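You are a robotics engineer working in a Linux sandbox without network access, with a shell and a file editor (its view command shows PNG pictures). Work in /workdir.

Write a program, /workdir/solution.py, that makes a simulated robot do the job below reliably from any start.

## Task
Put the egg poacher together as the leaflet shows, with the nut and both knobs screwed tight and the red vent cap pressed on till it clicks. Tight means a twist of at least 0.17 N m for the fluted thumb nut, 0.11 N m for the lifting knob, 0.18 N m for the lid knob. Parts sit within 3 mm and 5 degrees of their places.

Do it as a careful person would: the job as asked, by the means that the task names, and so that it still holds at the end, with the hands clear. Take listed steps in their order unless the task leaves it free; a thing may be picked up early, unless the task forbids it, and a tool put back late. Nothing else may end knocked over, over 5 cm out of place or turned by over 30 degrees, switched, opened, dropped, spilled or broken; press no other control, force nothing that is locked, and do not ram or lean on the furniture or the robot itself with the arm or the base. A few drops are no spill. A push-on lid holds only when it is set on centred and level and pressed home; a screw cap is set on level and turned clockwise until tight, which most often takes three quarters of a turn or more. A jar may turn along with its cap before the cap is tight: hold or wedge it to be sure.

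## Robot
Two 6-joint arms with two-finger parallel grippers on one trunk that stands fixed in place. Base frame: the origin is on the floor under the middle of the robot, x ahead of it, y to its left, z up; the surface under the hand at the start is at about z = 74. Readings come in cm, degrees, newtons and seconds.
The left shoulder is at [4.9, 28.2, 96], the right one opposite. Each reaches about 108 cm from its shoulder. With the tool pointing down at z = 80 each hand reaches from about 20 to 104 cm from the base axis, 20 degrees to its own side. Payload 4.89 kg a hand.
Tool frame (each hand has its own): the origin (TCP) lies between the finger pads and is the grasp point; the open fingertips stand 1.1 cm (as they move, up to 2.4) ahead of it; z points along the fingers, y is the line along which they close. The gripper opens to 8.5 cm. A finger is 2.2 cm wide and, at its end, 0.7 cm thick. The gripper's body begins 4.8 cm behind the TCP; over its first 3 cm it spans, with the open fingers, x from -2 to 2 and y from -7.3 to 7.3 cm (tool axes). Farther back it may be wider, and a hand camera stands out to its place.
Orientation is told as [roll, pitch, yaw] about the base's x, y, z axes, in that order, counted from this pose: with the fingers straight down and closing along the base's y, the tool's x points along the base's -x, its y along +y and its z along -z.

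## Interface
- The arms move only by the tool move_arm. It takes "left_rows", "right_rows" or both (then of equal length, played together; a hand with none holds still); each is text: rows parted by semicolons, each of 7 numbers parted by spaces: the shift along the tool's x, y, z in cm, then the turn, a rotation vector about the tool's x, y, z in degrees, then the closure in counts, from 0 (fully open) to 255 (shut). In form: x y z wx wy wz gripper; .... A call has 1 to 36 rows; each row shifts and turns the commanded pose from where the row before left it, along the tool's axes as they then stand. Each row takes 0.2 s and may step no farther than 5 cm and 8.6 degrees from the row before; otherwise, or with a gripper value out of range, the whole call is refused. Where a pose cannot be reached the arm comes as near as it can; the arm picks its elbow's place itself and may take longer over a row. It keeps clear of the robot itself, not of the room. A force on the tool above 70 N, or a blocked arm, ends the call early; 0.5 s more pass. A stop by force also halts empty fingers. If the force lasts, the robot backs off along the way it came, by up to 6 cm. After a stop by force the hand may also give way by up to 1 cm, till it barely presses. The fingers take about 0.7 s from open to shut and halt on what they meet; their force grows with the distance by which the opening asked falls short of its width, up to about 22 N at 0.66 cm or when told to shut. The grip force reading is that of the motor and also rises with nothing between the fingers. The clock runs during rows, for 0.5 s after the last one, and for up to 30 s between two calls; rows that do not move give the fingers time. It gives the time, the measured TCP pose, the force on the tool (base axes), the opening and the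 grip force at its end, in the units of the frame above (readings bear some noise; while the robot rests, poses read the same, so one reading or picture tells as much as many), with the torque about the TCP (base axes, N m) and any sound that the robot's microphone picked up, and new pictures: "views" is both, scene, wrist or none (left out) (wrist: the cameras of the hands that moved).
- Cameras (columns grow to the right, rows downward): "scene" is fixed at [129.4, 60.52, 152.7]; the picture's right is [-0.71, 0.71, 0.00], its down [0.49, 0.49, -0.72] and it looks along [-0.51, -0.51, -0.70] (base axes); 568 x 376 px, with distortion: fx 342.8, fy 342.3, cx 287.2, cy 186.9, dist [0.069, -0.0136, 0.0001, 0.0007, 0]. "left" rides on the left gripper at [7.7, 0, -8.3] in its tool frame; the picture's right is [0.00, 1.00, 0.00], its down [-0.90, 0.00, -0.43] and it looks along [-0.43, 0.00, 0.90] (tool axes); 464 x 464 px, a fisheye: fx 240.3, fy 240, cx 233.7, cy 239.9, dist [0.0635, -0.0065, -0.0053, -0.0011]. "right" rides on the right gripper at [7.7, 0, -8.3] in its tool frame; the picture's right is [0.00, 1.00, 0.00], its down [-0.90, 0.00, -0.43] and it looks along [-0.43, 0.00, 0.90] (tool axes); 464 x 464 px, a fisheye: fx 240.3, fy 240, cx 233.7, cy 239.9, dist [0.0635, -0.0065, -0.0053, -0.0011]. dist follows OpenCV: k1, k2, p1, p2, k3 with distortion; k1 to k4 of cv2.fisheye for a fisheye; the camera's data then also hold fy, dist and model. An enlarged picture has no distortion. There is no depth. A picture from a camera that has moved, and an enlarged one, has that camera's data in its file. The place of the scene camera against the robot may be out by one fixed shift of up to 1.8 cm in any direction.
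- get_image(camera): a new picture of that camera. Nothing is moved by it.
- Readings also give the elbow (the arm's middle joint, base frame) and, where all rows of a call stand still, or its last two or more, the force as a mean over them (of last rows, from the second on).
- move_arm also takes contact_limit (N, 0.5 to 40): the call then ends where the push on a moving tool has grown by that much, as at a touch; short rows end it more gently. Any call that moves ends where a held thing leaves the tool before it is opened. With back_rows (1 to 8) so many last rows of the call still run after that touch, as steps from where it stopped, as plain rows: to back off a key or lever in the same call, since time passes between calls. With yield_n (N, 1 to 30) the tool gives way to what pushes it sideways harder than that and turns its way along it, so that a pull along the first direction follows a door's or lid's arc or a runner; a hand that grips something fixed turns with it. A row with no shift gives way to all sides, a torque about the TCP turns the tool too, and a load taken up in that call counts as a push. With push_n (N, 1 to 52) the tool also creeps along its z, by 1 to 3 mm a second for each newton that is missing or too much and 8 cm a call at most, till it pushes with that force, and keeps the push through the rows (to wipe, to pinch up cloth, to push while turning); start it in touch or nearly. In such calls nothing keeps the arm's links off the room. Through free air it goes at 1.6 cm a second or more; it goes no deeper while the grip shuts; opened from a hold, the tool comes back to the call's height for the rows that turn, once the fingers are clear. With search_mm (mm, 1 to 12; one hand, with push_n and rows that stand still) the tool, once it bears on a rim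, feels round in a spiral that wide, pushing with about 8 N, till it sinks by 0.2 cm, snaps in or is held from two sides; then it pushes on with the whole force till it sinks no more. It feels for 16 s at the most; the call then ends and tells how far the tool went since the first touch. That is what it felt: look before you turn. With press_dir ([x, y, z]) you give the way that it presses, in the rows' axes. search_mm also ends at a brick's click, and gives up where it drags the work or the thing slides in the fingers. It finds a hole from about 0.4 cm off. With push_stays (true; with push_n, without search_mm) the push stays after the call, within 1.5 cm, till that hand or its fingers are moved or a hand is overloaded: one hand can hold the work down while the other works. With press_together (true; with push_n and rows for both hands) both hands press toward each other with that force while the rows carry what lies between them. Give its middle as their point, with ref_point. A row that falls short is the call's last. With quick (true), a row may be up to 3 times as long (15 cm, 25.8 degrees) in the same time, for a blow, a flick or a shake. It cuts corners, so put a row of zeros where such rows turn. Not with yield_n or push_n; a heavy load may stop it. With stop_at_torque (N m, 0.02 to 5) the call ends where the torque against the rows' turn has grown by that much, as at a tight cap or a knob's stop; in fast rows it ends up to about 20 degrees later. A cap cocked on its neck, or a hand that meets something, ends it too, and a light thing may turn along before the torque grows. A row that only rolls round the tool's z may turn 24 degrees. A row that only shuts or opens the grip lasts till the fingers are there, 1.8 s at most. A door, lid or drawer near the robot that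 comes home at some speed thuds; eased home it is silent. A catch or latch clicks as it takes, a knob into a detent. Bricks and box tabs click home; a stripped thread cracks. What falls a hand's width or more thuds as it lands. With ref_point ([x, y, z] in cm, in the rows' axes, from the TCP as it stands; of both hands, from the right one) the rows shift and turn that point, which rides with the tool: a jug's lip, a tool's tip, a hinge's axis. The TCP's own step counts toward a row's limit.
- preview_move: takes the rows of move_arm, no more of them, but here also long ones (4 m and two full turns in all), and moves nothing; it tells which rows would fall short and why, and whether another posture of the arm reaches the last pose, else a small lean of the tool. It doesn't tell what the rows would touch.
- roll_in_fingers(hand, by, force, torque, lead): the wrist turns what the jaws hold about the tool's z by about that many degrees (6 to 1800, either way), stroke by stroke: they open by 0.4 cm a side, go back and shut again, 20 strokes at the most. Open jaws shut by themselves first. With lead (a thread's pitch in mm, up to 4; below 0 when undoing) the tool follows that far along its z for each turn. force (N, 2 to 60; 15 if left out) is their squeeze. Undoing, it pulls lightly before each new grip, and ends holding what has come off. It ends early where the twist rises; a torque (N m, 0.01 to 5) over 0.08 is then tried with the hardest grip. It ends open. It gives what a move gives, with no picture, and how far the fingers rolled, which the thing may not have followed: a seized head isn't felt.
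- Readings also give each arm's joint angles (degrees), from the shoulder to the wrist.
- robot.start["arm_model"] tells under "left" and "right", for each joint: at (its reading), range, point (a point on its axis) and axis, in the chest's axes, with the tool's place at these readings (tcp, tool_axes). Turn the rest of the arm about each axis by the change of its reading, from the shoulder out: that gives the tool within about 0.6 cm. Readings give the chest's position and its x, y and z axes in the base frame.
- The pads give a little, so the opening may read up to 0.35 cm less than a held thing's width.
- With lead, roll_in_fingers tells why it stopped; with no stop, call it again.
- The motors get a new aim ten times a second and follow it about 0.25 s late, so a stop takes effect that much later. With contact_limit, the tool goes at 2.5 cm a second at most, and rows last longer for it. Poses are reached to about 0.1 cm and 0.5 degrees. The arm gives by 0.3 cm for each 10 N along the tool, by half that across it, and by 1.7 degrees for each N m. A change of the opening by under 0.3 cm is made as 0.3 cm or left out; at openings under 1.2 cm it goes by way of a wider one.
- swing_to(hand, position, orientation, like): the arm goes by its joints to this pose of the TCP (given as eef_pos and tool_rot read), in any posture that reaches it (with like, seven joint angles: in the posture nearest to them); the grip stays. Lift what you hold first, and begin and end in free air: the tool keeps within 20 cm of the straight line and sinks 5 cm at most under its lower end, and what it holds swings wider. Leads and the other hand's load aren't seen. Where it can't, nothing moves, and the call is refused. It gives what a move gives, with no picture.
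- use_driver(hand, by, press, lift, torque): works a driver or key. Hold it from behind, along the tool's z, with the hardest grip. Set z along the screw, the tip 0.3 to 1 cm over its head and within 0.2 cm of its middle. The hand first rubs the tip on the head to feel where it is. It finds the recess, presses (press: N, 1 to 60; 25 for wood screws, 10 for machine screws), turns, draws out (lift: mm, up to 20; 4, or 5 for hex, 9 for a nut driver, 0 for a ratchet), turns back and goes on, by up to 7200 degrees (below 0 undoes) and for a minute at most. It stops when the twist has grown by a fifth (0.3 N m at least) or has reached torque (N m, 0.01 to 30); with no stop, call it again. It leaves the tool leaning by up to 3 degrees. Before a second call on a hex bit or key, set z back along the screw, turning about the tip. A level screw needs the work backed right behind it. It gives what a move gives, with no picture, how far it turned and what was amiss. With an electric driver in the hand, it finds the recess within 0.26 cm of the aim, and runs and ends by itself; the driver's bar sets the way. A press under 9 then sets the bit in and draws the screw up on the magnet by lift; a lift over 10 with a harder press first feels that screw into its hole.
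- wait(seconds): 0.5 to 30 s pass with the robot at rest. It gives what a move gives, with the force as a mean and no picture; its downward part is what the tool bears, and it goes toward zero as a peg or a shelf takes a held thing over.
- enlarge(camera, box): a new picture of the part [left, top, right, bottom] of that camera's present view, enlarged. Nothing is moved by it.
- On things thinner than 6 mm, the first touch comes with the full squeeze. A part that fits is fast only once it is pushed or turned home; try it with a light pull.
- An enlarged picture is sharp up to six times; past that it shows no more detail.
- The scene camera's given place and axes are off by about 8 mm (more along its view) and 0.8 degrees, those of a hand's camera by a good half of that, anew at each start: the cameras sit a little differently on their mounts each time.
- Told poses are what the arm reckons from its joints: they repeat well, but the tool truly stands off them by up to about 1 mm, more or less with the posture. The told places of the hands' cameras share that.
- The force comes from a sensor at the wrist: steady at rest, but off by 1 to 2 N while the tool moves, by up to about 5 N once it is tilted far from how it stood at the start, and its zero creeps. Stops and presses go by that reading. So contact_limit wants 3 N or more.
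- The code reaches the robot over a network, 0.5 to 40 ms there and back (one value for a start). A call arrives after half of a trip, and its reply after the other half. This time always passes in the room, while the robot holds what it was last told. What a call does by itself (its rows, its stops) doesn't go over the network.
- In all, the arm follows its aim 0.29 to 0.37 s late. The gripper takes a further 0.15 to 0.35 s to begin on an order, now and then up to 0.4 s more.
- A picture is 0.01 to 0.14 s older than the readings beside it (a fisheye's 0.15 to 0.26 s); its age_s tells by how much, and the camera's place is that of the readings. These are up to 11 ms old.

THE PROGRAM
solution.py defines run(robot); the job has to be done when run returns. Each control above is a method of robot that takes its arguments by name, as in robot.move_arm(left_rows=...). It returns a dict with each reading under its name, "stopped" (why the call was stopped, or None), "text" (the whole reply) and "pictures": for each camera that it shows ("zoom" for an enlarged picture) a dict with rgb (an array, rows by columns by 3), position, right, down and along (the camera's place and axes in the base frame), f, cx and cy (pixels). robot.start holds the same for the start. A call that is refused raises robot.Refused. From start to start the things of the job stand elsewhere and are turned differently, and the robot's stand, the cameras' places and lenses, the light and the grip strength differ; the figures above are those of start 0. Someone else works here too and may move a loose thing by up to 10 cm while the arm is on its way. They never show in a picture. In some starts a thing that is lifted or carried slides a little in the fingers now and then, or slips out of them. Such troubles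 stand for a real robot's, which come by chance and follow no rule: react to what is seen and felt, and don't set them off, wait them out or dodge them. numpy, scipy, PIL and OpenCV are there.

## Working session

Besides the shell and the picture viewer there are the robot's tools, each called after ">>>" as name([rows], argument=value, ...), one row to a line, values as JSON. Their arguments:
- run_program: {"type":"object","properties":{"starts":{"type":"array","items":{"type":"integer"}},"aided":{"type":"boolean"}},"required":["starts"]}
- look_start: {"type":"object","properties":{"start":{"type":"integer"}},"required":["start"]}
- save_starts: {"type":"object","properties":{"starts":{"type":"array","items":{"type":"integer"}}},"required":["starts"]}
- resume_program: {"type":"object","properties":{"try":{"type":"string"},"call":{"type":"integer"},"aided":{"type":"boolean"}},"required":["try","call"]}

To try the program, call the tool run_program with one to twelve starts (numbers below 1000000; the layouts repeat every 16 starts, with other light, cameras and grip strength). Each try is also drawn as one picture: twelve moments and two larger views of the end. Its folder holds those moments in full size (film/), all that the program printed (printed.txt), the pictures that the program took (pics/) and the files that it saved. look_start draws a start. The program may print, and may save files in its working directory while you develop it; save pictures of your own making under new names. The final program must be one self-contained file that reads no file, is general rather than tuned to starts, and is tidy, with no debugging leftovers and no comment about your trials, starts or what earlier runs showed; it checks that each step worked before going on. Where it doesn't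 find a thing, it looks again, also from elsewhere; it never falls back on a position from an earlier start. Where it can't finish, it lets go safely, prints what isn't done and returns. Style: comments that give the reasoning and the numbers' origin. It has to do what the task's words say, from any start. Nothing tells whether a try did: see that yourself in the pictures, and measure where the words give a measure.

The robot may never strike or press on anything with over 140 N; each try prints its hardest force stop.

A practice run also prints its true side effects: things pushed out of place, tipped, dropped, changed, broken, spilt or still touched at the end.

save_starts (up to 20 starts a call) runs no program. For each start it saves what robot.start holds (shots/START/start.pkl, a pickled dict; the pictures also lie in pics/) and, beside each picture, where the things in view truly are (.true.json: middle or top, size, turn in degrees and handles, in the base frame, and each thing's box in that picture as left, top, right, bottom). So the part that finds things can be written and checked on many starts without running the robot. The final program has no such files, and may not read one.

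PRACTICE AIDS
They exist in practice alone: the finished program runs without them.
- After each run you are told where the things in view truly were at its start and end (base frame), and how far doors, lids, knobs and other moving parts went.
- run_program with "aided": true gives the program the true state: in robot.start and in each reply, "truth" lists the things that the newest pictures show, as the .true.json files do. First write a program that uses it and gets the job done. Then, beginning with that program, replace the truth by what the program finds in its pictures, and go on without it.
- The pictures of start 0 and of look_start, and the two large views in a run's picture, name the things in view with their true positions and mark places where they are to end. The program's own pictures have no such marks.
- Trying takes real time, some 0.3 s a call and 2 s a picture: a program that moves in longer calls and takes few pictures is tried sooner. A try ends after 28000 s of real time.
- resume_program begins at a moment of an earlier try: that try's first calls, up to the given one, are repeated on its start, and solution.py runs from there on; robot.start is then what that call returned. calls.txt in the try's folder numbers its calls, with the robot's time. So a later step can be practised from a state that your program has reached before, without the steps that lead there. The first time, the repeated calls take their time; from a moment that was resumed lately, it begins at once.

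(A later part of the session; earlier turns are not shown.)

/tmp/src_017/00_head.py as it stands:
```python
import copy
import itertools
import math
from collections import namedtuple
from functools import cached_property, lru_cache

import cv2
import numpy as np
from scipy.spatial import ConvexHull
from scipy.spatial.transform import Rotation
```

```bash
cd /workdir; cat src/50_plan.py
```

```text
# ----------------------------------------------------------------------------
# Planning: which hand takes a part with which grip, and by which way it goes
# ----------------------------------------------------------------------------

LEAST_ROOM = 0.12        # a grip may come this near to other things
TIP_ROOM = 0.08          # its fingertips this near to the table
WAY_ROOM = 1.5           # and an arm on its way this near
CRUISE = 7.5             # the hand crosses the table above any part that may have been moved there
BACK_OFF = 5.0           # the hand looks, and comes in, from this far behind a grip

SWEEP_GAP = 1.0          # the handle comes down this far from a part that it is to push

# goal is the pose in which the move leaves the part.
Move = namedtuple("Move", "cost hand grip goal")
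# A part is wanted in one of poses, held by one of grips; it comes there straight
# from the matching one of entries. With spins the wrist then has to screw it.
Goal = namedtuple("Goal", "poses entries grips spins costs", defaults=[False, 0.0])


def place_balls(poses, balls):
    return np.einsum("mij,kj->mki", poses[:, :3, :3], balls[:, :3]) + poses[:, None, :3, 3]


def tips_height(tools, widths):
    """The height of the lowest corner of the fingertips, shut on these widths."""
    tips = np.array([(1.1, width / 2 + 0.7, tip_ahead(width)) for width in widths])
    return tools[:, 2, 3] + tools[:, 2, 2] * tips[:, 2] - (abs(tools[:, 2, :2]) * tips[:, :2]).sum(1)


class Planner:
    """Knows the table's height, the parts and the hands."""

    def __init__(self, hands, table):
        self.hands, self.table = hands, table
        self.parts = []
        self.bare = None             # a polygon that is known to be table top
        self.blocked = []            # outlines on it where something unknown was felt
        self.random = np.random.default_rng(0)

    def the(self, kind):
        return next(part for part in self.parts if part.kind is kind)

    def supposing(self, parts):
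        """A planner for a table with these parts on it."""
        other = copy.copy(self)
        other.parts = parts
        return other

    def room(self, points, radii, skip=()):
        """For each row of balls, the least room to the parts."""
        least = np.full(len(points), 9.0)
        radii = np.broadcast_to(radii, points.shape[:2])
        for part in self.parts:
            if part not in skip:
                far = np.linalg.norm(points - part.middle, axis=2) - radii
                rows, cols = np.nonzero(far < 1.5 * part.kind.shape.radius + 3)
                np.minimum.at(least, rows, part.distance(points[rows, cols]) - radii[rows, cols])
        return least

    def arm_room(self, hand, q, opening, skip=(), load=None):
        """The least room of arm, gripper and load (balls in the tool's frame)."""
        poses, gripper = hand.arm.poses(q), hand_balls(round(opening, 1))
        links, radii = hand.arm.balls(q)
        balls = gripper if load is None else np.vstack([gripper, load])
        points, radii = np.concatenate([links, place_balls(poses, balls)], 1), np.r_[radii, balls[:, 3]]
        least = self.room(points, radii, skip)
        # Grips bring the pads close to the table on purpose; the rest keeps off it.
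        height = points[..., 2] - radii - self.table
        height[:, links.shape[1]:links.shape[1] + PAD_BALLS + 20] += 1.0
        return np.minimum(least, height.min(1))

    def pose_costs(self, hand, poses, opening, skip=(), load=None):
        """Low where the hand has room and reach to spare; infinite where it can't be."""
        q, ok = hand.arm.solve(poses)
        costs = np.full(len(poses), np.inf)
        if ok.any():
            room = self.arm_room(hand, q[ok], opening, skip, load)
            elbow, roll = np.degrees(q[ok, 2]), abs(np.degrees(q[ok, 5]))
            strain = np.maximum(25 - elbow, 0) / 15 + np.maximum(roll - 140, 0) / 25 + roll / 400
            costs[ok] = np.where(room < LEAST_ROOM, np.inf, 2 * np.maximum(1.2 - room, 0) ** 2 + strain)
        return costs

    def column_costs(self, hand, part, grips, tools, backs):
        """The cost of gripping or releasing at tools, coming from backs."""
        costs = np.zeros(len(grips))
        for opening in {g.opening for g in grips}:
            rows = np.array([g.opening == opening for g in grips])
            for share in (0.0, 1.0, 0.5):
                rows &= np.isfinite(costs)
                poses = tools[rows] + share * (backs[rows] - tools[rows])
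                costs[rows] = np.maximum(costs[rows], self.pose_costs(hand, poses, opening, [part]))
        return costs

    def table_costs(self, hand, part, poses, grips):
        """The cost of each grip on the part as it lies at poses."""
        holds = np.array([g.hold for g in grips])
        poses = np.broadcast_to(poses, holds.shape)
        tools = poses @ holds
        backs = tools @ shift(z=-BACK_OFF)
        costs = self.column_costs(hand, part, grips, tools, backs)
        # The corners of the shut fingertips must clear the table,
        costs[tips_height(tools, [g.width for g in grips]) < self.table + TIP_ROOM] = np.inf
        # the camera and the gripper's body the part itself,
        rows, bulk = np.isfinite(costs), hand_balls(FULL_OPENING)[-4:]
        own = distance_to(part.kind.body, np.eye(4), place_balls(holds[rows], bulk)) - bulk[:, 3]
        costs[rows] += np.where(own.min(1, initial=9) < 0.3, np.inf, 0)
        # and the part, as it is lifted, the things around it, unless it lies against them already.
        for share in (0.0, 0.3, 0.65, 1.0):
            rows = np.isfinite(costs)
            lifted = poses[rows] + share * (backs[rows] - tools[rows])
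            room = self.room(place_balls(lifted, part.kind.balls), part.kind.balls[:, 3], [part])
            if not share:
                least = np.full(len(grips), np.nan)
                least[rows] = np.minimum(room - 0.3, 0)
            else:
                costs[rows] += np.where(room < least[rows], np.inf, 0.3 * np.maximum(0.8 - room, 0))
        # After a miss, a grip of another kind is tried.
        for missed_by, tool in part.misses:
            alike = (abs(tools - tool)[:, :3] < [0.4, 0.4, 0.4, 1.5]).all((1, 2))
            costs += 1.5 * (missed_by is hand) * alike
        return costs + [g.cost for g in grips]

    def goal_costs(self, hand, part, grip, goal):
        """The cost of putting the part into each of the goal's poses."""
        tools = goal.poses @ grip.hold
        costs = goal.costs + self.column_costs(hand, part, [grip] * len(tools), tools, goal.entries @ grip.hold)
        if goal.spins:       # the wrist will turn clockwise from here, by strokes
            for angle in (40, 80, 120):
                rows = np.isfinite(costs)
                costs[rows] += 0.2 * self.pose_costs(hand, tools[rows] @ turn(z=angle), grip.opening, [part])
        return costs

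    def direct(self, part, pose, goal, hands=None):
        """The best way to take the part from pose straight to its place, or None."""
        best, grips = Move(np.inf, None, None, None), goal.grips
        for hand in hands or self.hands:
            costs = self.table_costs(hand, part, pose, grips)
            for k in np.argsort(costs):
                if costs[k] + np.min(goal.costs) >= best.cost:
                    break
                after = self.goal_costs(hand, part, grips[k], goal)
                if costs[k] + after.min() < best.cost:
                    best = Move(costs[k] + after.min(), hand, grips[k], goal.poses[after.argmin()])
        return best if best.hand else None

    def ease(self, part):
        """The cost of the best grip on a part where it lies."""
        return min(self.table_costs(hand, part, part.pose, part.kind.grips).min() for hand in self.hands)

    def free_places(self, part, pose):
        """Spots for the part on known table top; for each the poses in twelve turns, and their room."""
        low, cell = self.bare.min(0) - 12, 0.5

        def cells(points):
            return np.rint((points[..., :2] - low) / cell).astype(np.int32)

        ground = np.zeros(cells(self.bare.max(0) + 12)[::-1], np.uint8)
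        cv2.fillConvexPoly(ground, cells(self.bare), 1)
        inside = cv2.distanceTransform(ground, cv2.DIST_L2, 5) * cell
        ground[:] = 1
        taken = self.blocked + [apply(other.pose, other.kind.shape.corners) for other in self.parts if other is not part]
        # The handle will stand out over the table and shut in what lies below it.
        taken.append(apply(self.the(PAN).pose @ HANDLE_SEAT, block(-2, 19, -4, 4, 0, 0)))
        for corners in taken:
            cv2.fillConvexPoly(ground, cv2.convexHull(cells(corners)), 0)
        apart = cv2.distanceTransform(ground, cv2.DIST_L2, 5) * cell
        spots = np.argwhere(inside[::6, ::6] > 2)[:, ::-1] * 6 * cell + low
        turns = np.array([level(0, 0, 0, yaw_of(pose) + a) @ shift(*-part.kind.shape.middle[:2]) for a in range(0, 360, 30)])
        balls = part.kind.balls
        col, row = np.moveaxis(cells(place_balls(turns, balls)[None, ..., :2] + spots[:, None, None]), -1, 0)
        rooms = np.where(inside[row, col].min(2) > 0, (apart[row, col] - balls[:, 3]).min(2), 0)
        return [(spot, shift(*spot, self.table) @ turns, room) for spot, room in zip(spots, rooms) if room.max() > 1.5]

    def set_downs(self, part, pose, places):
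        """For each place in turn, the ways to move the part there from pose, the best first."""
        takes = []
        for hand in self.hands:
            costs = self.table_costs(hand, part, pose, part.kind.grips)
            takes += [(costs[k], hand, part.kind.grips[k]) for k in np.argsort(costs)[:4] if np.isfinite(costs[k])]
        turned = np.minimum(np.arange(12), 12 - np.arange(12)) / 20
        for _, poses, rooms in places if takes else []:
            free, moves = rooms > 1.5, []
            for cost, hand, grip in takes:
                costs = cost + turned[free] + self.table_costs(hand, part, poses[free], [grip] * free.sum())
                moves += [Move(c, hand, grip, p) for c, p in zip(costs + np.maximum(4 - rooms[free], 0) / 3, poses[free]) if c < np.inf]
            yield sorted(moves, key=lambda move: move.cost)

    def fitters(self, part, goal):
        """The hands that could put the part in its place at all."""
        grips = sorted(goal.grips, key=lambda g: g.cost)
        return [hand for hand in self.hands if any(self.goal_costs(hand, part, g, goal).min() < np.inf for g in grips)]

    def detour(self, part, pose, goal, depth=2):
        """The first move of a way that sets the part down and takes it anew:
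        from far off it is fetched with leaning fingers, or passed between hands."""
        hands = self.fitters(part, goal)
        here = apply(pose, part.kind.shape.middle)[:2]

        def dislike(place):
            spot, _, rooms = place
            stretch = {hand: math.dist(spot, hand.arm.shoulder[:2]) for hand in self.hands}
            # Upright fingers reach 90 cm from a shoulder; 80 leaves the elbow high.
            return (math.dist(spot, here) + 4 * max(min(stretch[hand] for hand in hands) - 80, 0)
                    + (len(hands) == 1) * max(max(stretch.values()) - 85, 0) + 5 * max(4 - rooms.max(), 0))

        if not hands:
            return None
        found, halfway = [], []
        for moves in self.set_downs(part, pose, sorted(self.free_places(part, pose), key=dislike)[:60]):
            halfway += moves[:1]
            for move in moves[:5]:
                then = self.direct(part, move.goal, goal, hands)
                if then:
                    found.append(move._replace(cost=move.cost + then.cost))
                    break
            if len(found) >= 5:
                break
        if not found and depth > 1:
            for move in sorted(halfway, key=lambda move: move.cost)[:6]:
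                then = self.detour(part, move.goal, goal, depth - 1)
                if then:
                    return move._replace(cost=move.cost + then.cost + 2)
        return min(found, key=lambda move: move.cost, default=None)

    def takes(self, part):
        """The grips that can be had on a fallen part, as moves without a goal; the best come first."""
        tilt = tilt_of(part.pose)
        grips = list(part.kind.grips) * (tilt < 45) + (fallen_grips(part.kind, part.pose) if part.kind.girth else [])
        moves = [Move(cost, hand, grip, None) for hand in self.hands if grips
                 for cost, grip in zip(self.table_costs(hand, part, part.pose, grips), grips) if cost < np.inf]
        return sorted(moves, key=lambda move: move.cost)

    def stand(self, part, takes):
        """The best way to set a part down near by with one of these grips, and as nearly
        upright as the hand can lean. What can't be stood up at once is laid with its
        top toward the robot, from where the next grip can do more."""
        places, around = self.free_places(part, part.pose), {}
        for hand in {move.hand for move in takes}:
            dislikes = [math.dist(spot, part.middle[:2]) / 20 + max(math.dist(spot, hand.arm.shoulder[:2]) - 78, 0) / 4
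                        + max(4 - rooms.max(), 0) / 3 for spot, _, rooms in places]
            around[hand] = [(pose, dislikes[k] + max(3 - room, 0) / 3) for k in np.argsort(dislikes)[:30]
                            for pose, room in zip(*places[k][1:]) if room > 1.5]
        for tilt in (0, 10, 25, 45, 70, 90, 120, None):
            if tilt is None:     # as it lies
                turns = [(move, shift(*-part.pose[:3, 3]) @ part.pose) for move in takes]
            else:
                turns = [(move, turn(*(t * move.grip.hold[:3, 1]))) for move in takes for t in {tilt, -tilt}
                         if abs(move.grip.hold[2, 1]) < 0.3]
            # The gripper's body meets the table when the fingers lean by 70 degrees.
            turns = [(move, part.kind.shape.resting(T, 0)) for move, T in turns
                     if tilt_of(T @ move.grip.hold) > 110 and around[move.hand]]
            unlike, found = {}, []
            for move, T in turns:
                tool = T @ move.grip.hold
                if tips_height(tool[None], [move.grip.width])[0] > TIP_ROOM:
                    unlike.setdefault((move.hand, *tool[2, :3].round(2)), (move, T))
            for move, T in list(unlike.values())[:16]:
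                poses, costs = map(np.array, zip(*around[move.hand]))
                poses = poses @ T
                outward = (poses[:, :2, 2] * (poses[:, :2, 3] - move.hand.arm.shoulder[:2])).sum(1) / 80
                costs += move.cost + outward + self.table_costs(move.hand, part, poses, [move.grip] * len(poses))
                found += [move._replace(cost=costs.min(), goal=poses[costs.argmin()])] * bool(costs.min() < np.inf)
            if found:
                return min(found, key=lambda move: move.cost)
        raise Trouble(f"no way was found to move the {part.kind.name}")

    def ease_alone(self, part, pose):
        """How easy a grip would be at pose with the other loose parts out of the way."""
        moved = Part(part.kind, pose)
        return self.supposing([moved] + [other for other in self.parts if not other.loose]).ease(moved)

    def sweeps(self, part):
        """The strokes with the handle that would push a part to where it is easier to grip, as a
        goal: they begin at its poses and end at its entries, and cost what the grip then would."""
        handle, ease = self.the(HANDLE), self.ease_alone(part, part.pose)
        # The handle pushes with a side, 3 cm from either end, or less surely with an end.
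        faces = [(turn(z=90 * side) @ shift(-x, 1.3 * side), 0) for side in (1, -1) for x in (2.0, 13.5)]
        faces += [(shift(-16.7), 0.7), (turn(z=180) @ shift(1.1), 0.7)]
        strokes = []
        for heading, length in itertools.product(range(0, 360, 15), (6, 8.5, 11)):
            way = level(*part.pose[:3, 3], heading)
            path = np.array([shift(*(far * way[:3, 0])) for far in np.linspace(0, length, 7)])
            moved = shift(*(length - SWEEP_GAP) * way[:3, 0]) @ part.pose
            room = self.room(place_balls(path[2:] @ part.pose, part.kind.balls), part.kind.balls[:, 3], [part, handle])
            if room.min() < 0.3 or cv2.pointPolygonTest(self.bare.astype(np.float32), moved[:2, 3], False) < 0:
                continue
            then = self.ease_alone(part, moved)
            for face, cost in faces if then < ease - 0.5 else []:
                poses = path @ way @ shift(-part.kind.shape.radius - SWEEP_GAP) @ face
                if self.room(place_balls(poses, HANDLE.balls), HANDLE.balls[:, 3], [part, handle]).min() > 0.3:
                    strokes.append((poses[0], poses[-1], then + cost))
        if strokes:
            starts, ends, costs = map(np.array, zip(*strokes))
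            goal = Goal(starts, ends, [g for g in HANDLE.grips if abs(g.hold[2, 1]) < 0.01], costs=costs)
            if self.direct(handle, handle.pose, goal) or self.detour(handle, handle.pose, goal):
                return goal
        return None

    def lifted_posture(self, hand, pose, height):
        """The posture that far above pose, drawn in toward the shoulder as need be."""
        inward = np.r_[hand.arm.shoulder[:2] - pose[:2, 3], 0]
        poses = np.array([shift(*(inward * k / np.linalg.norm(inward) + height * UP)) @ pose for k in range(0, 16)])
        q, _ = hand.arm.solve(poses)
        return q[np.argmax(q[:, 2] > math.radians(14))]

    def way(self, hand, start, goal, opening, skip=(), load=None):
        """Poses from start to goal. The arm goes by its joints, which keeps it
        within reach, and as low as the things on the table allow."""
        ends, _ = hand.arm.solve(np.array([start, goal]))
        others = [(other.arm.balls(other.posture), hand_balls(FULL_OPENING)[-4:], other.pose) for other in self.hands if other is not hand]

        def room(q):
            least = self.arm_room(hand, q, opening, skip, load)
            (theirs, radii), bulk, pose = others[0]
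            theirs, radii = np.vstack([theirs, apply(pose, bulk[:, :3]), pose[:3, 3]]), np.r_[radii, bulk[:, 3], 7]
            ours, our_radii = hand.arm.balls(q)
            ours = np.concatenate([ours, hand.arm.poses(q)[:, None, :3, 3]], 1)
            apart = np.linalg.norm(ours[:, :, None] - theirs, axis=3) - np.r_[our_radii, 10][:, None] - radii
            return np.minimum(least, apart.min((1, 2)))

        def through(vias):
            knots = np.array([ends[0], *vias, ends[1]])
            poses = hand.arm.poses(knots)
            steps = [math.ceil(max(gap(a, b)[0] / 1.2, np.degrees(abs(qb - qa)).max() / 4, 1))
                     for a, b, qa, qb in zip(poses, poses[1:], knots, knots[1:])]
            return np.vstack([knots[:1]] + [np.linspace(a, b, n + 1)[1:] for a, b, n in zip(knots, knots[1:], steps)])

        def candidates():
            yield []
            for up, down in sorted(itertools.product((0, 3, 7, 12, 18, 26, 34), repeat=2), key=sum)[1:]:
                yield [self.lifted_posture(hand, start, up), self.lifted_posture(hand, goal, down)]
            for _ in range(250):
                vias = [self.lifted_posture(hand, shift(*self.random.normal(0, 7, 2)) @ pose, self.random.uniform(0, 30))
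                        for pose in (start, goal)]
                for via in vias:
                    via[3:5] *= self.random.random()
                    via[5] = ends[0, 5] + (ends[1, 5] - ends[0, 5]) * self.random.random()
                yield vias

        def height(poses):
            balls = np.vstack([hand_balls(round(opening, 1))] + [load] * (load is not None))
            return (place_balls(poses, balls)[..., 2] - balls[:, 3]).min(1) - self.table

        at_ends, end_heights = room(ends) - 0.1, height(np.array([start, goal])) - 0.3
        for tried, vias in enumerate(candidates()):
            q = through(vias)
            poses = hand.arm.poses(q)
            # Near a low or cramped end, what is asked for grows from what that end has.
            from_ends = [np.linalg.norm(poses[:, :3, 3] - pose[:3, 3], axis=1) for pose in (start, goal)]
            cruise = np.minimum(CRUISE, np.min([h + 0.4 * d for h, d in zip(end_heights, from_ends)], 0))
            if tried < 100 and (height(poses) < cruise).any():
                continue
            needed = np.minimum(WAY_ROOM, np.min([a + 0.15 * np.maximum(d - 2, 0) for a, d in zip(at_ends, from_ends)], 0))
            if (room(q[::4]) >= needed[::4]).all() and (room(q) >= needed).all():
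                return poses
        return None
```

```bash
cd /workdir; cat src/00_head.py src/10_geom.py src/20_shape.py src/25_parts.py
```

```text
import copy
import itertools
import math
from collections import namedtuple
from contextlib import suppress
from functools import cached_property, lru_cache

import cv2
import numpy as np
from scipy.spatial import ConvexHull
from scipy.spatial.transform import Rotation


# ----------------------------------------------------------------------------
# Poses: 4x4 matrices in the base frame; lengths in cm, angles in degrees
# ----------------------------------------------------------------------------

# The tool's axes at roll = pitch = yaw = 0, as the interface defines them.
TOOL_DOWN = np.diag([-1.0, 1.0, -1.0, 1.0])


def shift(x=0.0, y=0.0, z=0.0):
    T = np.eye(4)
    T[:3, 3] = x, y, z
    return T


def turn(x=0.0, y=0.0, z=0.0):
    """The pose that turns by this rotation vector."""
    T = np.eye(4)
    T[:3, :3] = cv2.Rodrigues(np.radians([x, y, z]))[0]
    return T


def level(x, y, z, yaw=0.0):
    """An upright pose."""
    c, s = math.cos(math.radians(yaw)), math.sin(math.radians(yaw))
    return np.array([[c, -s, 0, x], [s, c, 0, y], [0, 0, 1, z], [0, 0, 0, 1.0]])


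def tool_pose(point, yaw, lean=0.0):
    """Fingers down; with lean they point that far toward the heading yaw."""
    return level(*point, yaw) @ turn(y=-lean) @ TOOL_DOWN


def inv(T):
    out = np.eye(4)
    out[:3, :3] = T[:3, :3].T
    out[:3, 3] = -T[:3, :3].T @ T[:3, 3]
    return out


def raised(poses, height):
    return shift(z=height) @ poses


def apply(T, points):
    return np.asarray(points, float) @ T[:3, :3].T + T[:3, 3]


def nudge(six):
    """The pose of a small shift and rotation vector."""
    return shift(*six[:3]) @ turn(*six[3:])


def six_of(T):
    return np.r_[T[:3, 3], Rotation.from_matrix(T[:3, :3]).as_rotvec(degrees=True)]


def wrap(angle, period=360.0):
    return (angle + period / 2) % period - period / 2


def yaw_of(T):
    """The heading of a part or tool, from its y axis, which a lean leaves alone."""
    return math.degrees(math.atan2(-T[0, 1], T[1, 1]))


def tilt_of(T):
    return math.degrees(math.acos(np.clip(T[2, 2], -1, 1)))


def gap(A, B):
    """How far apart two poses are: (cm, degrees)."""
    d = six_of(inv(A) @ B)
    return np.linalg.norm(d[:3]), np.linalg.norm(d[3:])


def flat_gap(A, B):
    return math.hypot(A[0, 3] - B[0, 3], A[1, 3] - B[1, 3])


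# ----------------------------------------------------------------------------
# Shapes: unions of convex solids, plus crisp lines such as the rims of holes
# ----------------------------------------------------------------------------

def ring(radius, z, x=0.0, y=0.0, n=48):
    a = np.arange(n) * 2 * np.pi / n
    return np.c_[x + radius * np.cos(a), y + radius * np.sin(a), np.full(n, float(z))]


def lathe(profile, x=0.0, y=0.0, n=48):
    """The corners of a turned solid, from its (radius, height) pairs."""
    return np.vstack([ring(r, z, x, y, n) for r, z in profile])


def rod(radius, z0, z1, x=0.0, y=0.0, n=48):
    return lathe([(radius, z0), (radius, z1)], x, y, n)


def rounded(radius, z0, z1, fillet, below=0.0):
    """The profile of a rod whose upper and lower edges are rounded."""
    a = np.radians([0, 22.5, 45, 67.5, 90])
    top = zip(radius - fillet * (1 - np.cos(a)), z1 - fillet * (1 - np.sin(a)))
    foot = zip(radius - below * (1 - np.cos(a)), z0 + below * (1 - np.sin(a)))
    return [*(foot if below else [(radius, z0)]), *top]


def prism(outline, z0, z1):
    return np.array([(x, y, z) for z in (z0, z1) for x, y in outline], float)


def block(x0, x1, y0, y1, z0, z1):
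    return prism([(x0, y0), (x1, y0), (x1, y1), (x0, y1)], z0, z1)


def stud(radius, z0, z1, x=0.0):
    """A pin or a threaded stud, with its chamfer."""
    return lathe([(radius, z0), (radius, z1 - 0.12), (radius - 0.11, z1)], x, n=24)


def padded(points, profile):
    """A polygon with round corners: the profile turned about each of its points."""
    return np.vstack([lathe(profile, x, y, n=24) for x, y, *_ in points])


class Solid:
    """A convex solid: its faces' planes, and the two faces beside each edge.
    windows are upright holes (x, y, top, radius) through which one sees past it."""

    def __init__(self, corners, windows=()):
        self.corners, self.windows = corners, windows
        self.middle = corners.mean(0)
        self.radius = np.linalg.norm(corners - self.middle, axis=1).max()
        hull = ConvexHull(corners)
        faces, (a, k) = hull.equations, np.nonzero(hull.neighbors >= 0)
        b = hull.neighbors[a, k]
        bend = np.einsum("ij,ij->i", faces[a, :3], faces[b, :3])
        keep = (a < b) & (bend < 0.99999)
        a, b, k = a[keep], b[keep], k[keep]
        self.ends = np.c_[hull.simplices[a, (k + 1) % 3], hull.simplices[a, (k + 2) % 3]]
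        self.sides = faces[a], faces[b]
        self.crisp = bend[keep] < 0.5          # bent by over 60 degrees
        self.planes = np.unique(faces.round(5), axis=0)

    def edges(self, eye):
        """The outline as seen from eye, and the crisp edges that face it."""
        a, b = (side[:, :3] @ eye + side[:, 3] > 0 for side in self.sides)
        return self.ends[(a != b) | (self.crisp & a)]

    def hides(self, points, eye, swell=-0.02):
        """Which lines of sight pass through the solid, grown by swell."""
        rays = eye - points
        miss = np.linalg.norm(np.cross(rays, self.middle - points), axis=1) / np.linalg.norm(rays, axis=1)
        hidden = miss < self.radius + 0.3
        for x, y, top, radius in self.windows:
            heights = np.array([np.full(len(points), top), np.maximum(points[:, 2], self.corners[:, 2].min())])
            through = points + rays * ((heights - points[:, 2]) / rays[:, 2])[..., None]
            hidden &= np.hypot(through[..., 0] - x, through[..., 1] - y).max(0) > radius - swell
        at_point = points[hidden] @ self.planes[:, :3].T + self.planes[:, 3] - swell
        slope = rays[hidden] @ self.planes[:, :3].T
        cross = -at_point / np.where(abs(slope) < 1e-9, 1e-9, slope)
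        enter = np.where(slope <= -1e-9, cross, 0).max(1)
        leave = np.where(slope > -1e-9, cross, 1).min(1)
        hidden[hidden] = np.maximum(enter, 0) < np.minimum(leave, 1)
        return hidden


class Shape:
    """What a camera sees of a part. While it stands upright, edges below floor
    are left out, since shadows and the table's reflection blur them."""

    def __init__(self, solids, lines=(), floor=0.05):
        self.solids = [s if isinstance(s, Solid) else Solid(s) for s in solids]
        self.floor = floor
        pieces = [s.corners for s in self.solids] + list(lines)
        self.corners = np.vstack(pieces)
        self.first = np.cumsum([0] + [len(p) for p in pieces])
        loops = [np.arange(a, b) for a, b in zip(self.first[len(solids):], self.first[len(solids) + 1:])]
        self.lines = [np.c_[i, np.roll(i, -1)] for i in loops]
        low, high = self.corners.min(0), self.corners.max(0)
        self.middle, self.radius = (low + high) / 2, max(high - low) / 2

    def edge_points(self, eye, spacing):
        """Points on the edges that face eye, and the edges' directions."""
        ends = np.vstack([s.edges(eye) + i for s, i in zip(self.solids, self.first)] + self.lines)
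        a, b = self.corners[ends[:, 0]], self.corners[ends[:, 1]]
        length = np.linalg.norm(b - a, axis=1)
        total = np.cumsum(length)
        at = np.arange(spacing / 2, total[-1], spacing)
        k = np.searchsorted(total, at)
        along = (b - a)[k] / length[k, None]
        return b[k] - along * (total[k] - at)[:, None], along

    def lowest(self, pose):
        return min(apply(pose, self.corners)[:, 2].min(), pose[2, 3])

    def resting(self, pose, floor):
        """The pose raised or lowered till the shape touches this level."""
        return raised(pose, floor - self.lowest(pose))

    def about_middle(self, x=0.0, y=0.0, z=0.0):
        """The pose that turns the shape about its middle by this rotation vector."""
        return shift(*self.middle) @ turn(x, y, z) @ shift(*-self.middle)

    def unhidden(self, points, eye):
        seen = np.ones(len(points), bool)
        for solid in self.solids:
            seen[seen] = ~solid.hides(points[seen], eye)
        return seen


def tube(r0, r1, z0, z1, x=0.0):
    """A round obstacle: (is round, middle, middle radius, half sizes)."""
    return np.array([1, x, 0, (z0 + z1) / 2, (r0 + r1) / 2 if r0 else 0, (r1 - r0) / 2 if r0 else r1, 99, (z1 - z0) / 2]), 0


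def box(x0, x1, half_width, z0, z1, yaw=0.0):
    """A square obstacle, told like a round one; yaw turns it about the part's axis."""
    return np.array([0, (x0 + x1) / 2, 0, (z0 + z1) / 2, 0, (x1 - x0) / 2, half_width, (z1 - z0) / 2]), yaw


def distance_to(body, pose, points):
    """The signed distance of each point from the obstacles that make up a body."""
    best = np.inf
    for (is_round, x, y, z, radius, *half), yaw in body:
        p = apply(inv(pose @ level(0, 0, 0, yaw)), points) - (x, y, z)
        if is_round:
            p[..., 0] = np.hypot(p[..., 0], p[..., 1]) - radius
        out = abs(p) - half
        best = np.minimum(best, np.linalg.norm(np.maximum(out, 0), axis=-1) + np.minimum(out.max(-1), 0))
    return best


# ----------------------------------------------------------------------------
# The parts. Sizes are measured from enlarged pictures. Each part's origin lies
# on its axis at its foot; the handle's is the hole at its inner end.
# ----------------------------------------------------------------------------

FULL_OPENING = 8.52


def tip_ahead(opening):
    """How far the fingertips stand ahead of the TCP: they swing on a 5.75 cm
    link, from the stated 1.1 cm when open to 2.4 cm when shut."""
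    return math.sqrt(5.75 ** 2 - (opening / 2 - 0.56) ** 2) - 3.3


# hold is the tool's pose in the part's frame; fits says that the part can be
# put in its place with this grip, and not only be moved about the table.
Grip = namedtuple("Grip", "hold width opening cost fits")
LEANS = (0, 6, -6, 12, -12, 17, -17, 22, -22, 27, -27, 32, -32, 37, -37, 44, -44, 50)
ROLLS = (0, 8, -8, 15, -15)


def grip_at(tip, heading, lean, width, fits, play=1.6, roll=0.0, cost=0.0):
    """The grip whose fingertips' middle lies at tip. Upright fingers are liked best."""
    hold = level(*tip, heading) @ turn(y=-lean) @ turn(x=roll) @ TOOL_DOWN @ shift(z=-tip_ahead(width))
    return Grip(hold, width, min(width + play, FULL_OPENING), cost + abs(lean) / 25 + abs(roll) / 12, fits)


def pinch(floor, width, headings, fit_lean=-1, x=0.0, rolls=(0,), **more):
    """Grips on an upright piece at x, with the fingertips no lower than floor.
    Leaning fingers reach farther; their lowest corner then stays near the
    piece's axis, so that the pads still cover it."""
    grips = []
    for heading, lean, roll in itertools.product(headings, LEANS, rolls):
        a, way = math.radians(lean), math.radians(heading)
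        ahead = np.sign(lean) * (1.1 * math.cos(a) - 1.1 + 0.6 * min(1, abs(lean) / 25))
        rise = 1.1 * abs(math.sin(a)) + width / 2 * abs(math.sin(math.radians(roll)))
        tip = x + ahead * math.cos(way), ahead * math.sin(way), floor + rise
        grips.append(grip_at(tip, heading, lean, width, abs(lean) <= fit_lean and not roll, roll=roll, **more))
    return grips


def tab_grips():
    """A cup goes into the pan held by the two narrow edges of its tab: between
    tab and pan wall there is no room for a finger. The pads end 0.15 cm outside
    the tab, and can lean only away from the wall. With the camera on the outer
    side the fingers hide most of the cup."""
    grips = []
    for lean in (0, 12, 22):
        a = math.radians(lean)
        tip = 3.45 + 0.3 * math.tan(a) - 1.1 * math.cos(a), 0, 3.2 + 1.3 * math.tan(a) - 1.1 * math.sin(a)
        grips += [grip_at(tip, 0, lean, 1.8, True, 0.8), grip_at(tip, 180, -lean, 1.8, True, 0.8, cost=0.7)]
    return grips


def fallen_grips(kind, pose):
    """Grips on a small part in any attitude; the fingers close along the level. If that
    is across its axis, a turn about that line stands it up. The other grips, and those
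    with one side of the pads, are for a part that has rolled against something."""
    height, girth = kind.girth
    toward, grips = math.degrees(math.atan2(pose[1, 2], pose[0, 2])), []
    for heading in toward + np.arange(0, 360, 30):
        closing = level(0, 0, 0, heading)[:3, 1]
        if abs(closing @ pose[:3, 2]) < 0.15:
            point, width, leans, cost = apply(pose, (0, 0, height)), girth, range(-66, 67, 6), 0
        else:
            middle = apply(pose, kind.shape.middle)
            spread = (apply(pose, kind.shape.corners) - middle) @ closing
            point, width = middle + closing * (spread.max() + spread.min()) / 2, round(np.ptp(spread), 1)
            leans, cost = range(-48, 49, 12), width / kind.shape.radius
        for lean, depth, aside in itertools.product(leans, (1.0, 0.6, 0.3, 0.1), (0, 0.5, -0.5, 0.8, -0.8)):
            hold = inv(pose) @ tool_pose(point, heading, lean) @ shift(aside, 0, depth - tip_ahead(width))
            grips.append(Grip(hold, width, min(width + 1.6, FULL_OPENING), cost + abs(lean) / 50 + 1 - depth + 2 * aside ** 2, False))
    return grips


class Kind:
    """shape is what a camera sees, body what the arms must keep clear of.
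    The part looks alike after a turn by period (0: after any turn). A part that
    can fall over has a girth: the height and width at which it is then gripped.
    includes names another kind that is drawn as a piece of this shape."""

    def __init__(self, name, shape, body, period, grips=(), girth=None, includes=None):
        self.name, self.shape, self.body, self.period = name, shape, body, period
        self.grips, self.girth, self.includes = grips, girth, includes

    @cached_property
    def marks(self):
        """What shows how the part is turned: the pieces off its axis, if it has any."""
        solids = [s for s in self.shape.solids if math.hypot(*s.middle[:2]) > 1]
        return Shape(solids, floor=self.shape.floor) if solids else self.shape

    @cached_property
    def whole(self):
        """The shape down to its foot, so that all attitudes are judged alike."""
        shape = copy.copy(self.shape)
        shape.floor = -1
        return shape

    @cached_property
    def balls(self):
        """Points that fill the part, each with its depth under the surface."""
        step = max(0.7, self.shape.radius / 6)
        low, high = self.shape.corners.min(0), self.shape.corners.max(0)
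        axes = [np.linspace(a, b, math.ceil((b - a) / step) + 1) for a, b in zip(low, high)]
        points = np.stack(np.meshgrid(*axes), -1).reshape(-1, 3)
        depth = -distance_to(self.body, np.eye(4), points)
        return np.c_[points, np.maximum(depth, 0)][depth > -0.4 * step]


ALL_ROUND = range(0, 360, 15)
FLATS = np.arange(22.5, 360, 45)        # a grip across an eight-sided piece turns it to these headings
ARMS = (90, 210, 330)                   # the trivet's arms, from the handle (leaflet, step 4)
HOLES = (45, 135, 225, 315)             # the plate's holes (steps 5 and 7)
VENT = -90                              # the lid's vent (the view from above)
HOLE_RING = 5.2
HOLE_DISCS = [(*level(0, 0, 0, a)[:2, 0] * HOLE_RING, 0.3, 3.05) for a in HOLES]
HANDLE_OUTLINE = [(-1.08, -1.1), (13, -1.39), (16.68, -0.97), (16.68, 0.97), (13, 1.39), (-1.08, 1.1)]

PAN = Kind(
    "pan",
    Shape([Solid(rod(9.4, 0, 7, n=96), [(0, 0, 7, 9.18)]), block(9.4, 15.2, -1.37, 1.37, 4.15, 4.6),
           stud(0.3, 4.6, 6.1, 11.1), stud(0.29, 4.6, 7.0, 13.6)], [ring(9.18, 7, n=96)], floor=4.2),
    [tube(9.2, 9.6, 0, 7), tube(0, 9.4, 0, 0.4), box(9.4, 15.2, 1.4, 2, 4.6), tube(0, 0.3, 4, 6.1, 11.1),
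     tube(0, 0.3, 4, 7, 13.6)], 360)
HANDLE = Kind(
    "handle",
    Shape([prism(HANDLE_OUTLINE, 0, 1.55)], [ring(r, 1.55, x, n=24) for r, x in ((0.32, 0), (0.32, 2.5), (0.38, 15.15))]),
    [box(-1.1, 16.7, 1.4, 0, 1.6)], 360,
    # It is fitted with the camera toward its inner end, where it sees the holes and the pins.
    [grip for x, width in ((1.0, 2.25), (5.0, 2.45), (7.5, 2.55), (10.0, 2.65), (13.0, 2.75)) for heading in (0, 180)
     for grip in pinch(0.3, width, [heading], 27 if heading == 0 and 4 < x < 11 else -1, x, ROLLS, cost=abs(x - 5) / 5)])
HANDLE_SEAT = shift(11.1, 0, 4.6)
# The handle hides the bracket that showed how the pan is turned, and takes its place.
HANDLED_PAN = Kind(
    "pan",
    Shape([PAN.shape.solids[0], apply(HANDLE_SEAT, HANDLE.shape.corners[:12])], [ring(9.18, 7, n=96)], floor=4.7),
    PAN.body, 360, includes=HANDLE)
NUT = Kind(
    "nut",
    Shape([np.vstack([padded(ring(0.85, 0, n=8), rounded(0.42, 1.35, 2.52, 0.2)), ring(0.8, 1.15)]), rod(0.8, 0, 1.15)],
          [ring(0.42, 0, n=24)]),
    [tube(0, 1.27, 0, 2.5)], 45, pinch(0.8, 2.45, FLATS, 0, rolls=ROLLS), (1.8, 2.45))
TRIVET = Kind(
    "trivet",
    Shape([apply(turn(z=a), block(0, 9, -0.56, 0.56, 0, 0.38)) for a in ARMS]
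          + [lathe([(1.42, 0), (1.42, 0.45), (0.9, 0.72)]), rod(0.9, 0.72, 3.2), stud(0.395, 3.2, 5.8)]),
    [box(0, 9, 0.6, 0, 0.4, a) for a in ARMS] + [tube(0, 0.9, 0, 3.2), tube(0, 0.4, 0, 5.8)], 120,
    pinch(1.1, 1.8, ALL_ROUND, 22))
PLATE = Kind(
    "plate",
    Shape([Solid(rod(8.85, 0, 0.3, n=96), HOLE_DISCS), rod(1.1, 0.3, 1.82)],
          [ring(0.41, 1.82, n=24)] + [ring(r, z, x, y) for x, y, z, r in HOLE_DISCS]),
    [tube(0, 8.85, 0, 0.3), tube(0, 1.1, 0, 1.8)], 90, pinch(0.5, 2.05, FLATS, 22))
LIFTING_KNOB = Kind(
    "lifting knob",
    Shape([padded(ring(0.8, 0, n=6), rounded(0.545, 1.4, 2.52, 0.3)), rod(0.9, 0, 1.4)], [ring(0.52, 0, n=24)]),
    [tube(0, 1.35, 0, 2.5)], 60, pinch(0.8, 2.5, range(0, 360, 60), 0, rolls=ROLLS), (1.85, 2.55))
CUP = Kind(
    "cup",
    Shape([rod(3.4, 2.6, 2.9), lathe([(1.9, 0), (2.9, 2.6)]),
           padded([(x, y) for x in (3.05, 3.15) for y in (-0.74, 0.74)], rounded(0.15, 2.9, 4.8, 0.14))], [ring(2.7, 2.9)]),
    [tube(0, 2.4, 0, 1.3), tube(0, 3.0, 1.3, 2.6), tube(0, 3.4, 2.6, 2.9), box(2.9, 3.3, 0.9, 2.9, 4.8)], 360,
    tab_grips() + pinch(1.5, 6.8, [a for a in ALL_ROUND if abs(wrap(a, 180)) <= 45])
    + pinch(3.2, 0.4, (90, 270), x=3.1, cost=0.5) + pinch(3.1, 1.8, (0, 180), x=3.1, rolls=ROLLS, cost=0.5), (2.75, 6.8))
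# Likewise the four cups hide the plate's holes.
FILLED_PLATE = Kind(
    "plate",
    Shape(PLATE.shape.solids + [rod(3.4, 0.3, 0.6, x, y) for x, y, *_ in HOLE_DISCS],
          [ring(2.7, 0.6, x, y) for x, y, *_ in HOLE_DISCS]),
    PLATE.body, 90, includes=CUP)
LID = Kind(
    "lid",
    Shape([Solid(rod(9.8, 0.72, 1.06, n=96), [(0, 0, 1.06, 8.7)]), rod(1.29, 3.2, 4.82), stud(0.39, 4.82, 6.9),
           rod(0.9, 2.1, 3.02, 6.0), stud(0.4, 3.02, 4.1, 6.0)], [ring(8.7, 1.06, n=96)]),
    [tube(0, 9.8, 0, 1.1), tube(0, 7, 0, 2.3), tube(0, 4, 0, 3.1), tube(0, 1.3, 0, 4.8), tube(0, 0.4, 0, 6.9),
     tube(0, 0.9, 0, 3, 6.0), tube(0, 0.4, 0, 4.1, 6.0)], 360, pinch(3.45, 2.6, ALL_ROUND, 30))
GUARD = Kind(
    "finger guard",
    Shape([rod(2.79, 0, 0.4), rod(1.1, 0.4, 1.2)], [ring(0.44, z, n=24) for z in (0, 1.2)]),
    [tube(0, 2.8, 0, 0.4), tube(0, 1.1, 0, 1.2)], 0, pinch(0.55, 2.2, ALL_ROUND, 22), (0.2, 5.6))
LID_KNOB = Kind(
    "lid knob",
    Shape([lathe(rounded(1.99, 1.55, 2.98, 0.33, 0.38)), rod(1.07, 0, 1.55)], [ring(0.52, 0, n=24)]),
    [tube(0, 2, 1.5, 3), tube(0, 1.05, 0, 1.5)], 0, pinch(1.0, 4.0, ALL_ROUND, 0), (2.27, 4.0))
CAP = Kind(
    "vent cap",
    Shape([lathe(rounded(0.895, 0, 1.68, 0.2))], [ring(0.5, 0, n=24)]),
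    [tube(0, 0.9, 0, 1.7)], 0,
    pinch(0.4, 1.8, ALL_ROUND, 12) + pinch(0.75, 1.8, range(0, 360, 10), rolls=ROLLS, play=1.2, cost=0.5), (0.85, 1.8))
# The leaflet's origin is the middle of its lower edge; it faces along x and leans back by 30 degrees.
BOARD = shift(z=0.5) @ turn(y=-30)
LEAFLET = Kind(
    "leaflet",
    Shape([apply(BOARD, block(-0.1, 0, -21, 21, 0, 29.7))]),
    [box(-19.3, 0.2, 21, 0, 0.6)], 360)


class Part:
    def __init__(self, kind, pose):
        self.kind, self.pose = kind, pose
        self.base = None             # the part that it sits on, once it is in its place
        self.seat = None             # and that place, in the frame of the base
        self.riders = []             # the parts that sit on it
        self.lost = False            # it has to be looked for
        self.fallen = False          # it lies tilted, or on something else than the table
        self.fast = False            # it is screwed tight or pressed home
        self.checked = False         # it has been seen to sit as it should
        self.swept = 0               # how often it has been swept nearer
        self.misses = []             # the hands, and their poses, with which a grip on it failed

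    @property
    def look(self):
        """What it is fitted with in pictures."""
        if any(rider.kind is NUT and rider.fast for rider in self.riders):
            return HANDLED_PAN
        return FILLED_PLATE if sum(rider.kind is CUP for rider in self.riders) == len(HOLES) else self.kind

    @property
    def loose(self):
        return self.base is None and self.kind not in (PAN, LEAFLET)

    @property
    def astray(self):
        """Nothing is known of where it is."""
        return self.lost and self.loose

    def join(self, base, seat):
        self.base, self.seat = base, seat
        base.riders.append(self)

    def part_from_base(self):
        self.base.riders.remove(self)
        self.base, self.fast, self.checked = None, False, False

    def move(self, pose):
        for rider in self.riders:
            rider.move(pose @ inv(self.pose) @ rider.pose)
        self.pose = pose

    def covers(self, point):
        """Whether the part stands on this spot of the table."""
        return self.distance(np.array([(*point[:2], self.pose[2, 3] + z) for z in (0.15, 1.0)])).min() < 0.3

    def distance(self, points):
        near = distance_to(self.kind.body, self.pose, points)
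        if self.kind is LEAFLET:
            near = np.minimum(near, distance_to([box(-0.6, 0.1, 21, 0, 30)], self.pose @ BOARD, points))
        return near

    @property
    def middle(self):
        return apply(self.pose, self.kind.shape.middle)


COUNTS = {PAN: 1, LID: 1, PLATE: 1, TRIVET: 1, HANDLE: 1, CUP: 4, GUARD: 1, LID_KNOB: 1, NUT: 1, LIFTING_KNOB: 1, CAP: 1}
# Until the table has been seen, the arms keep out of a block as high as the leaflet.
UNSEEN = Kind("unseen", Shape([block(22, 130, -90, 90, 0, 27)]), [box(22, 130, 90, 0, 27)], 0)
```

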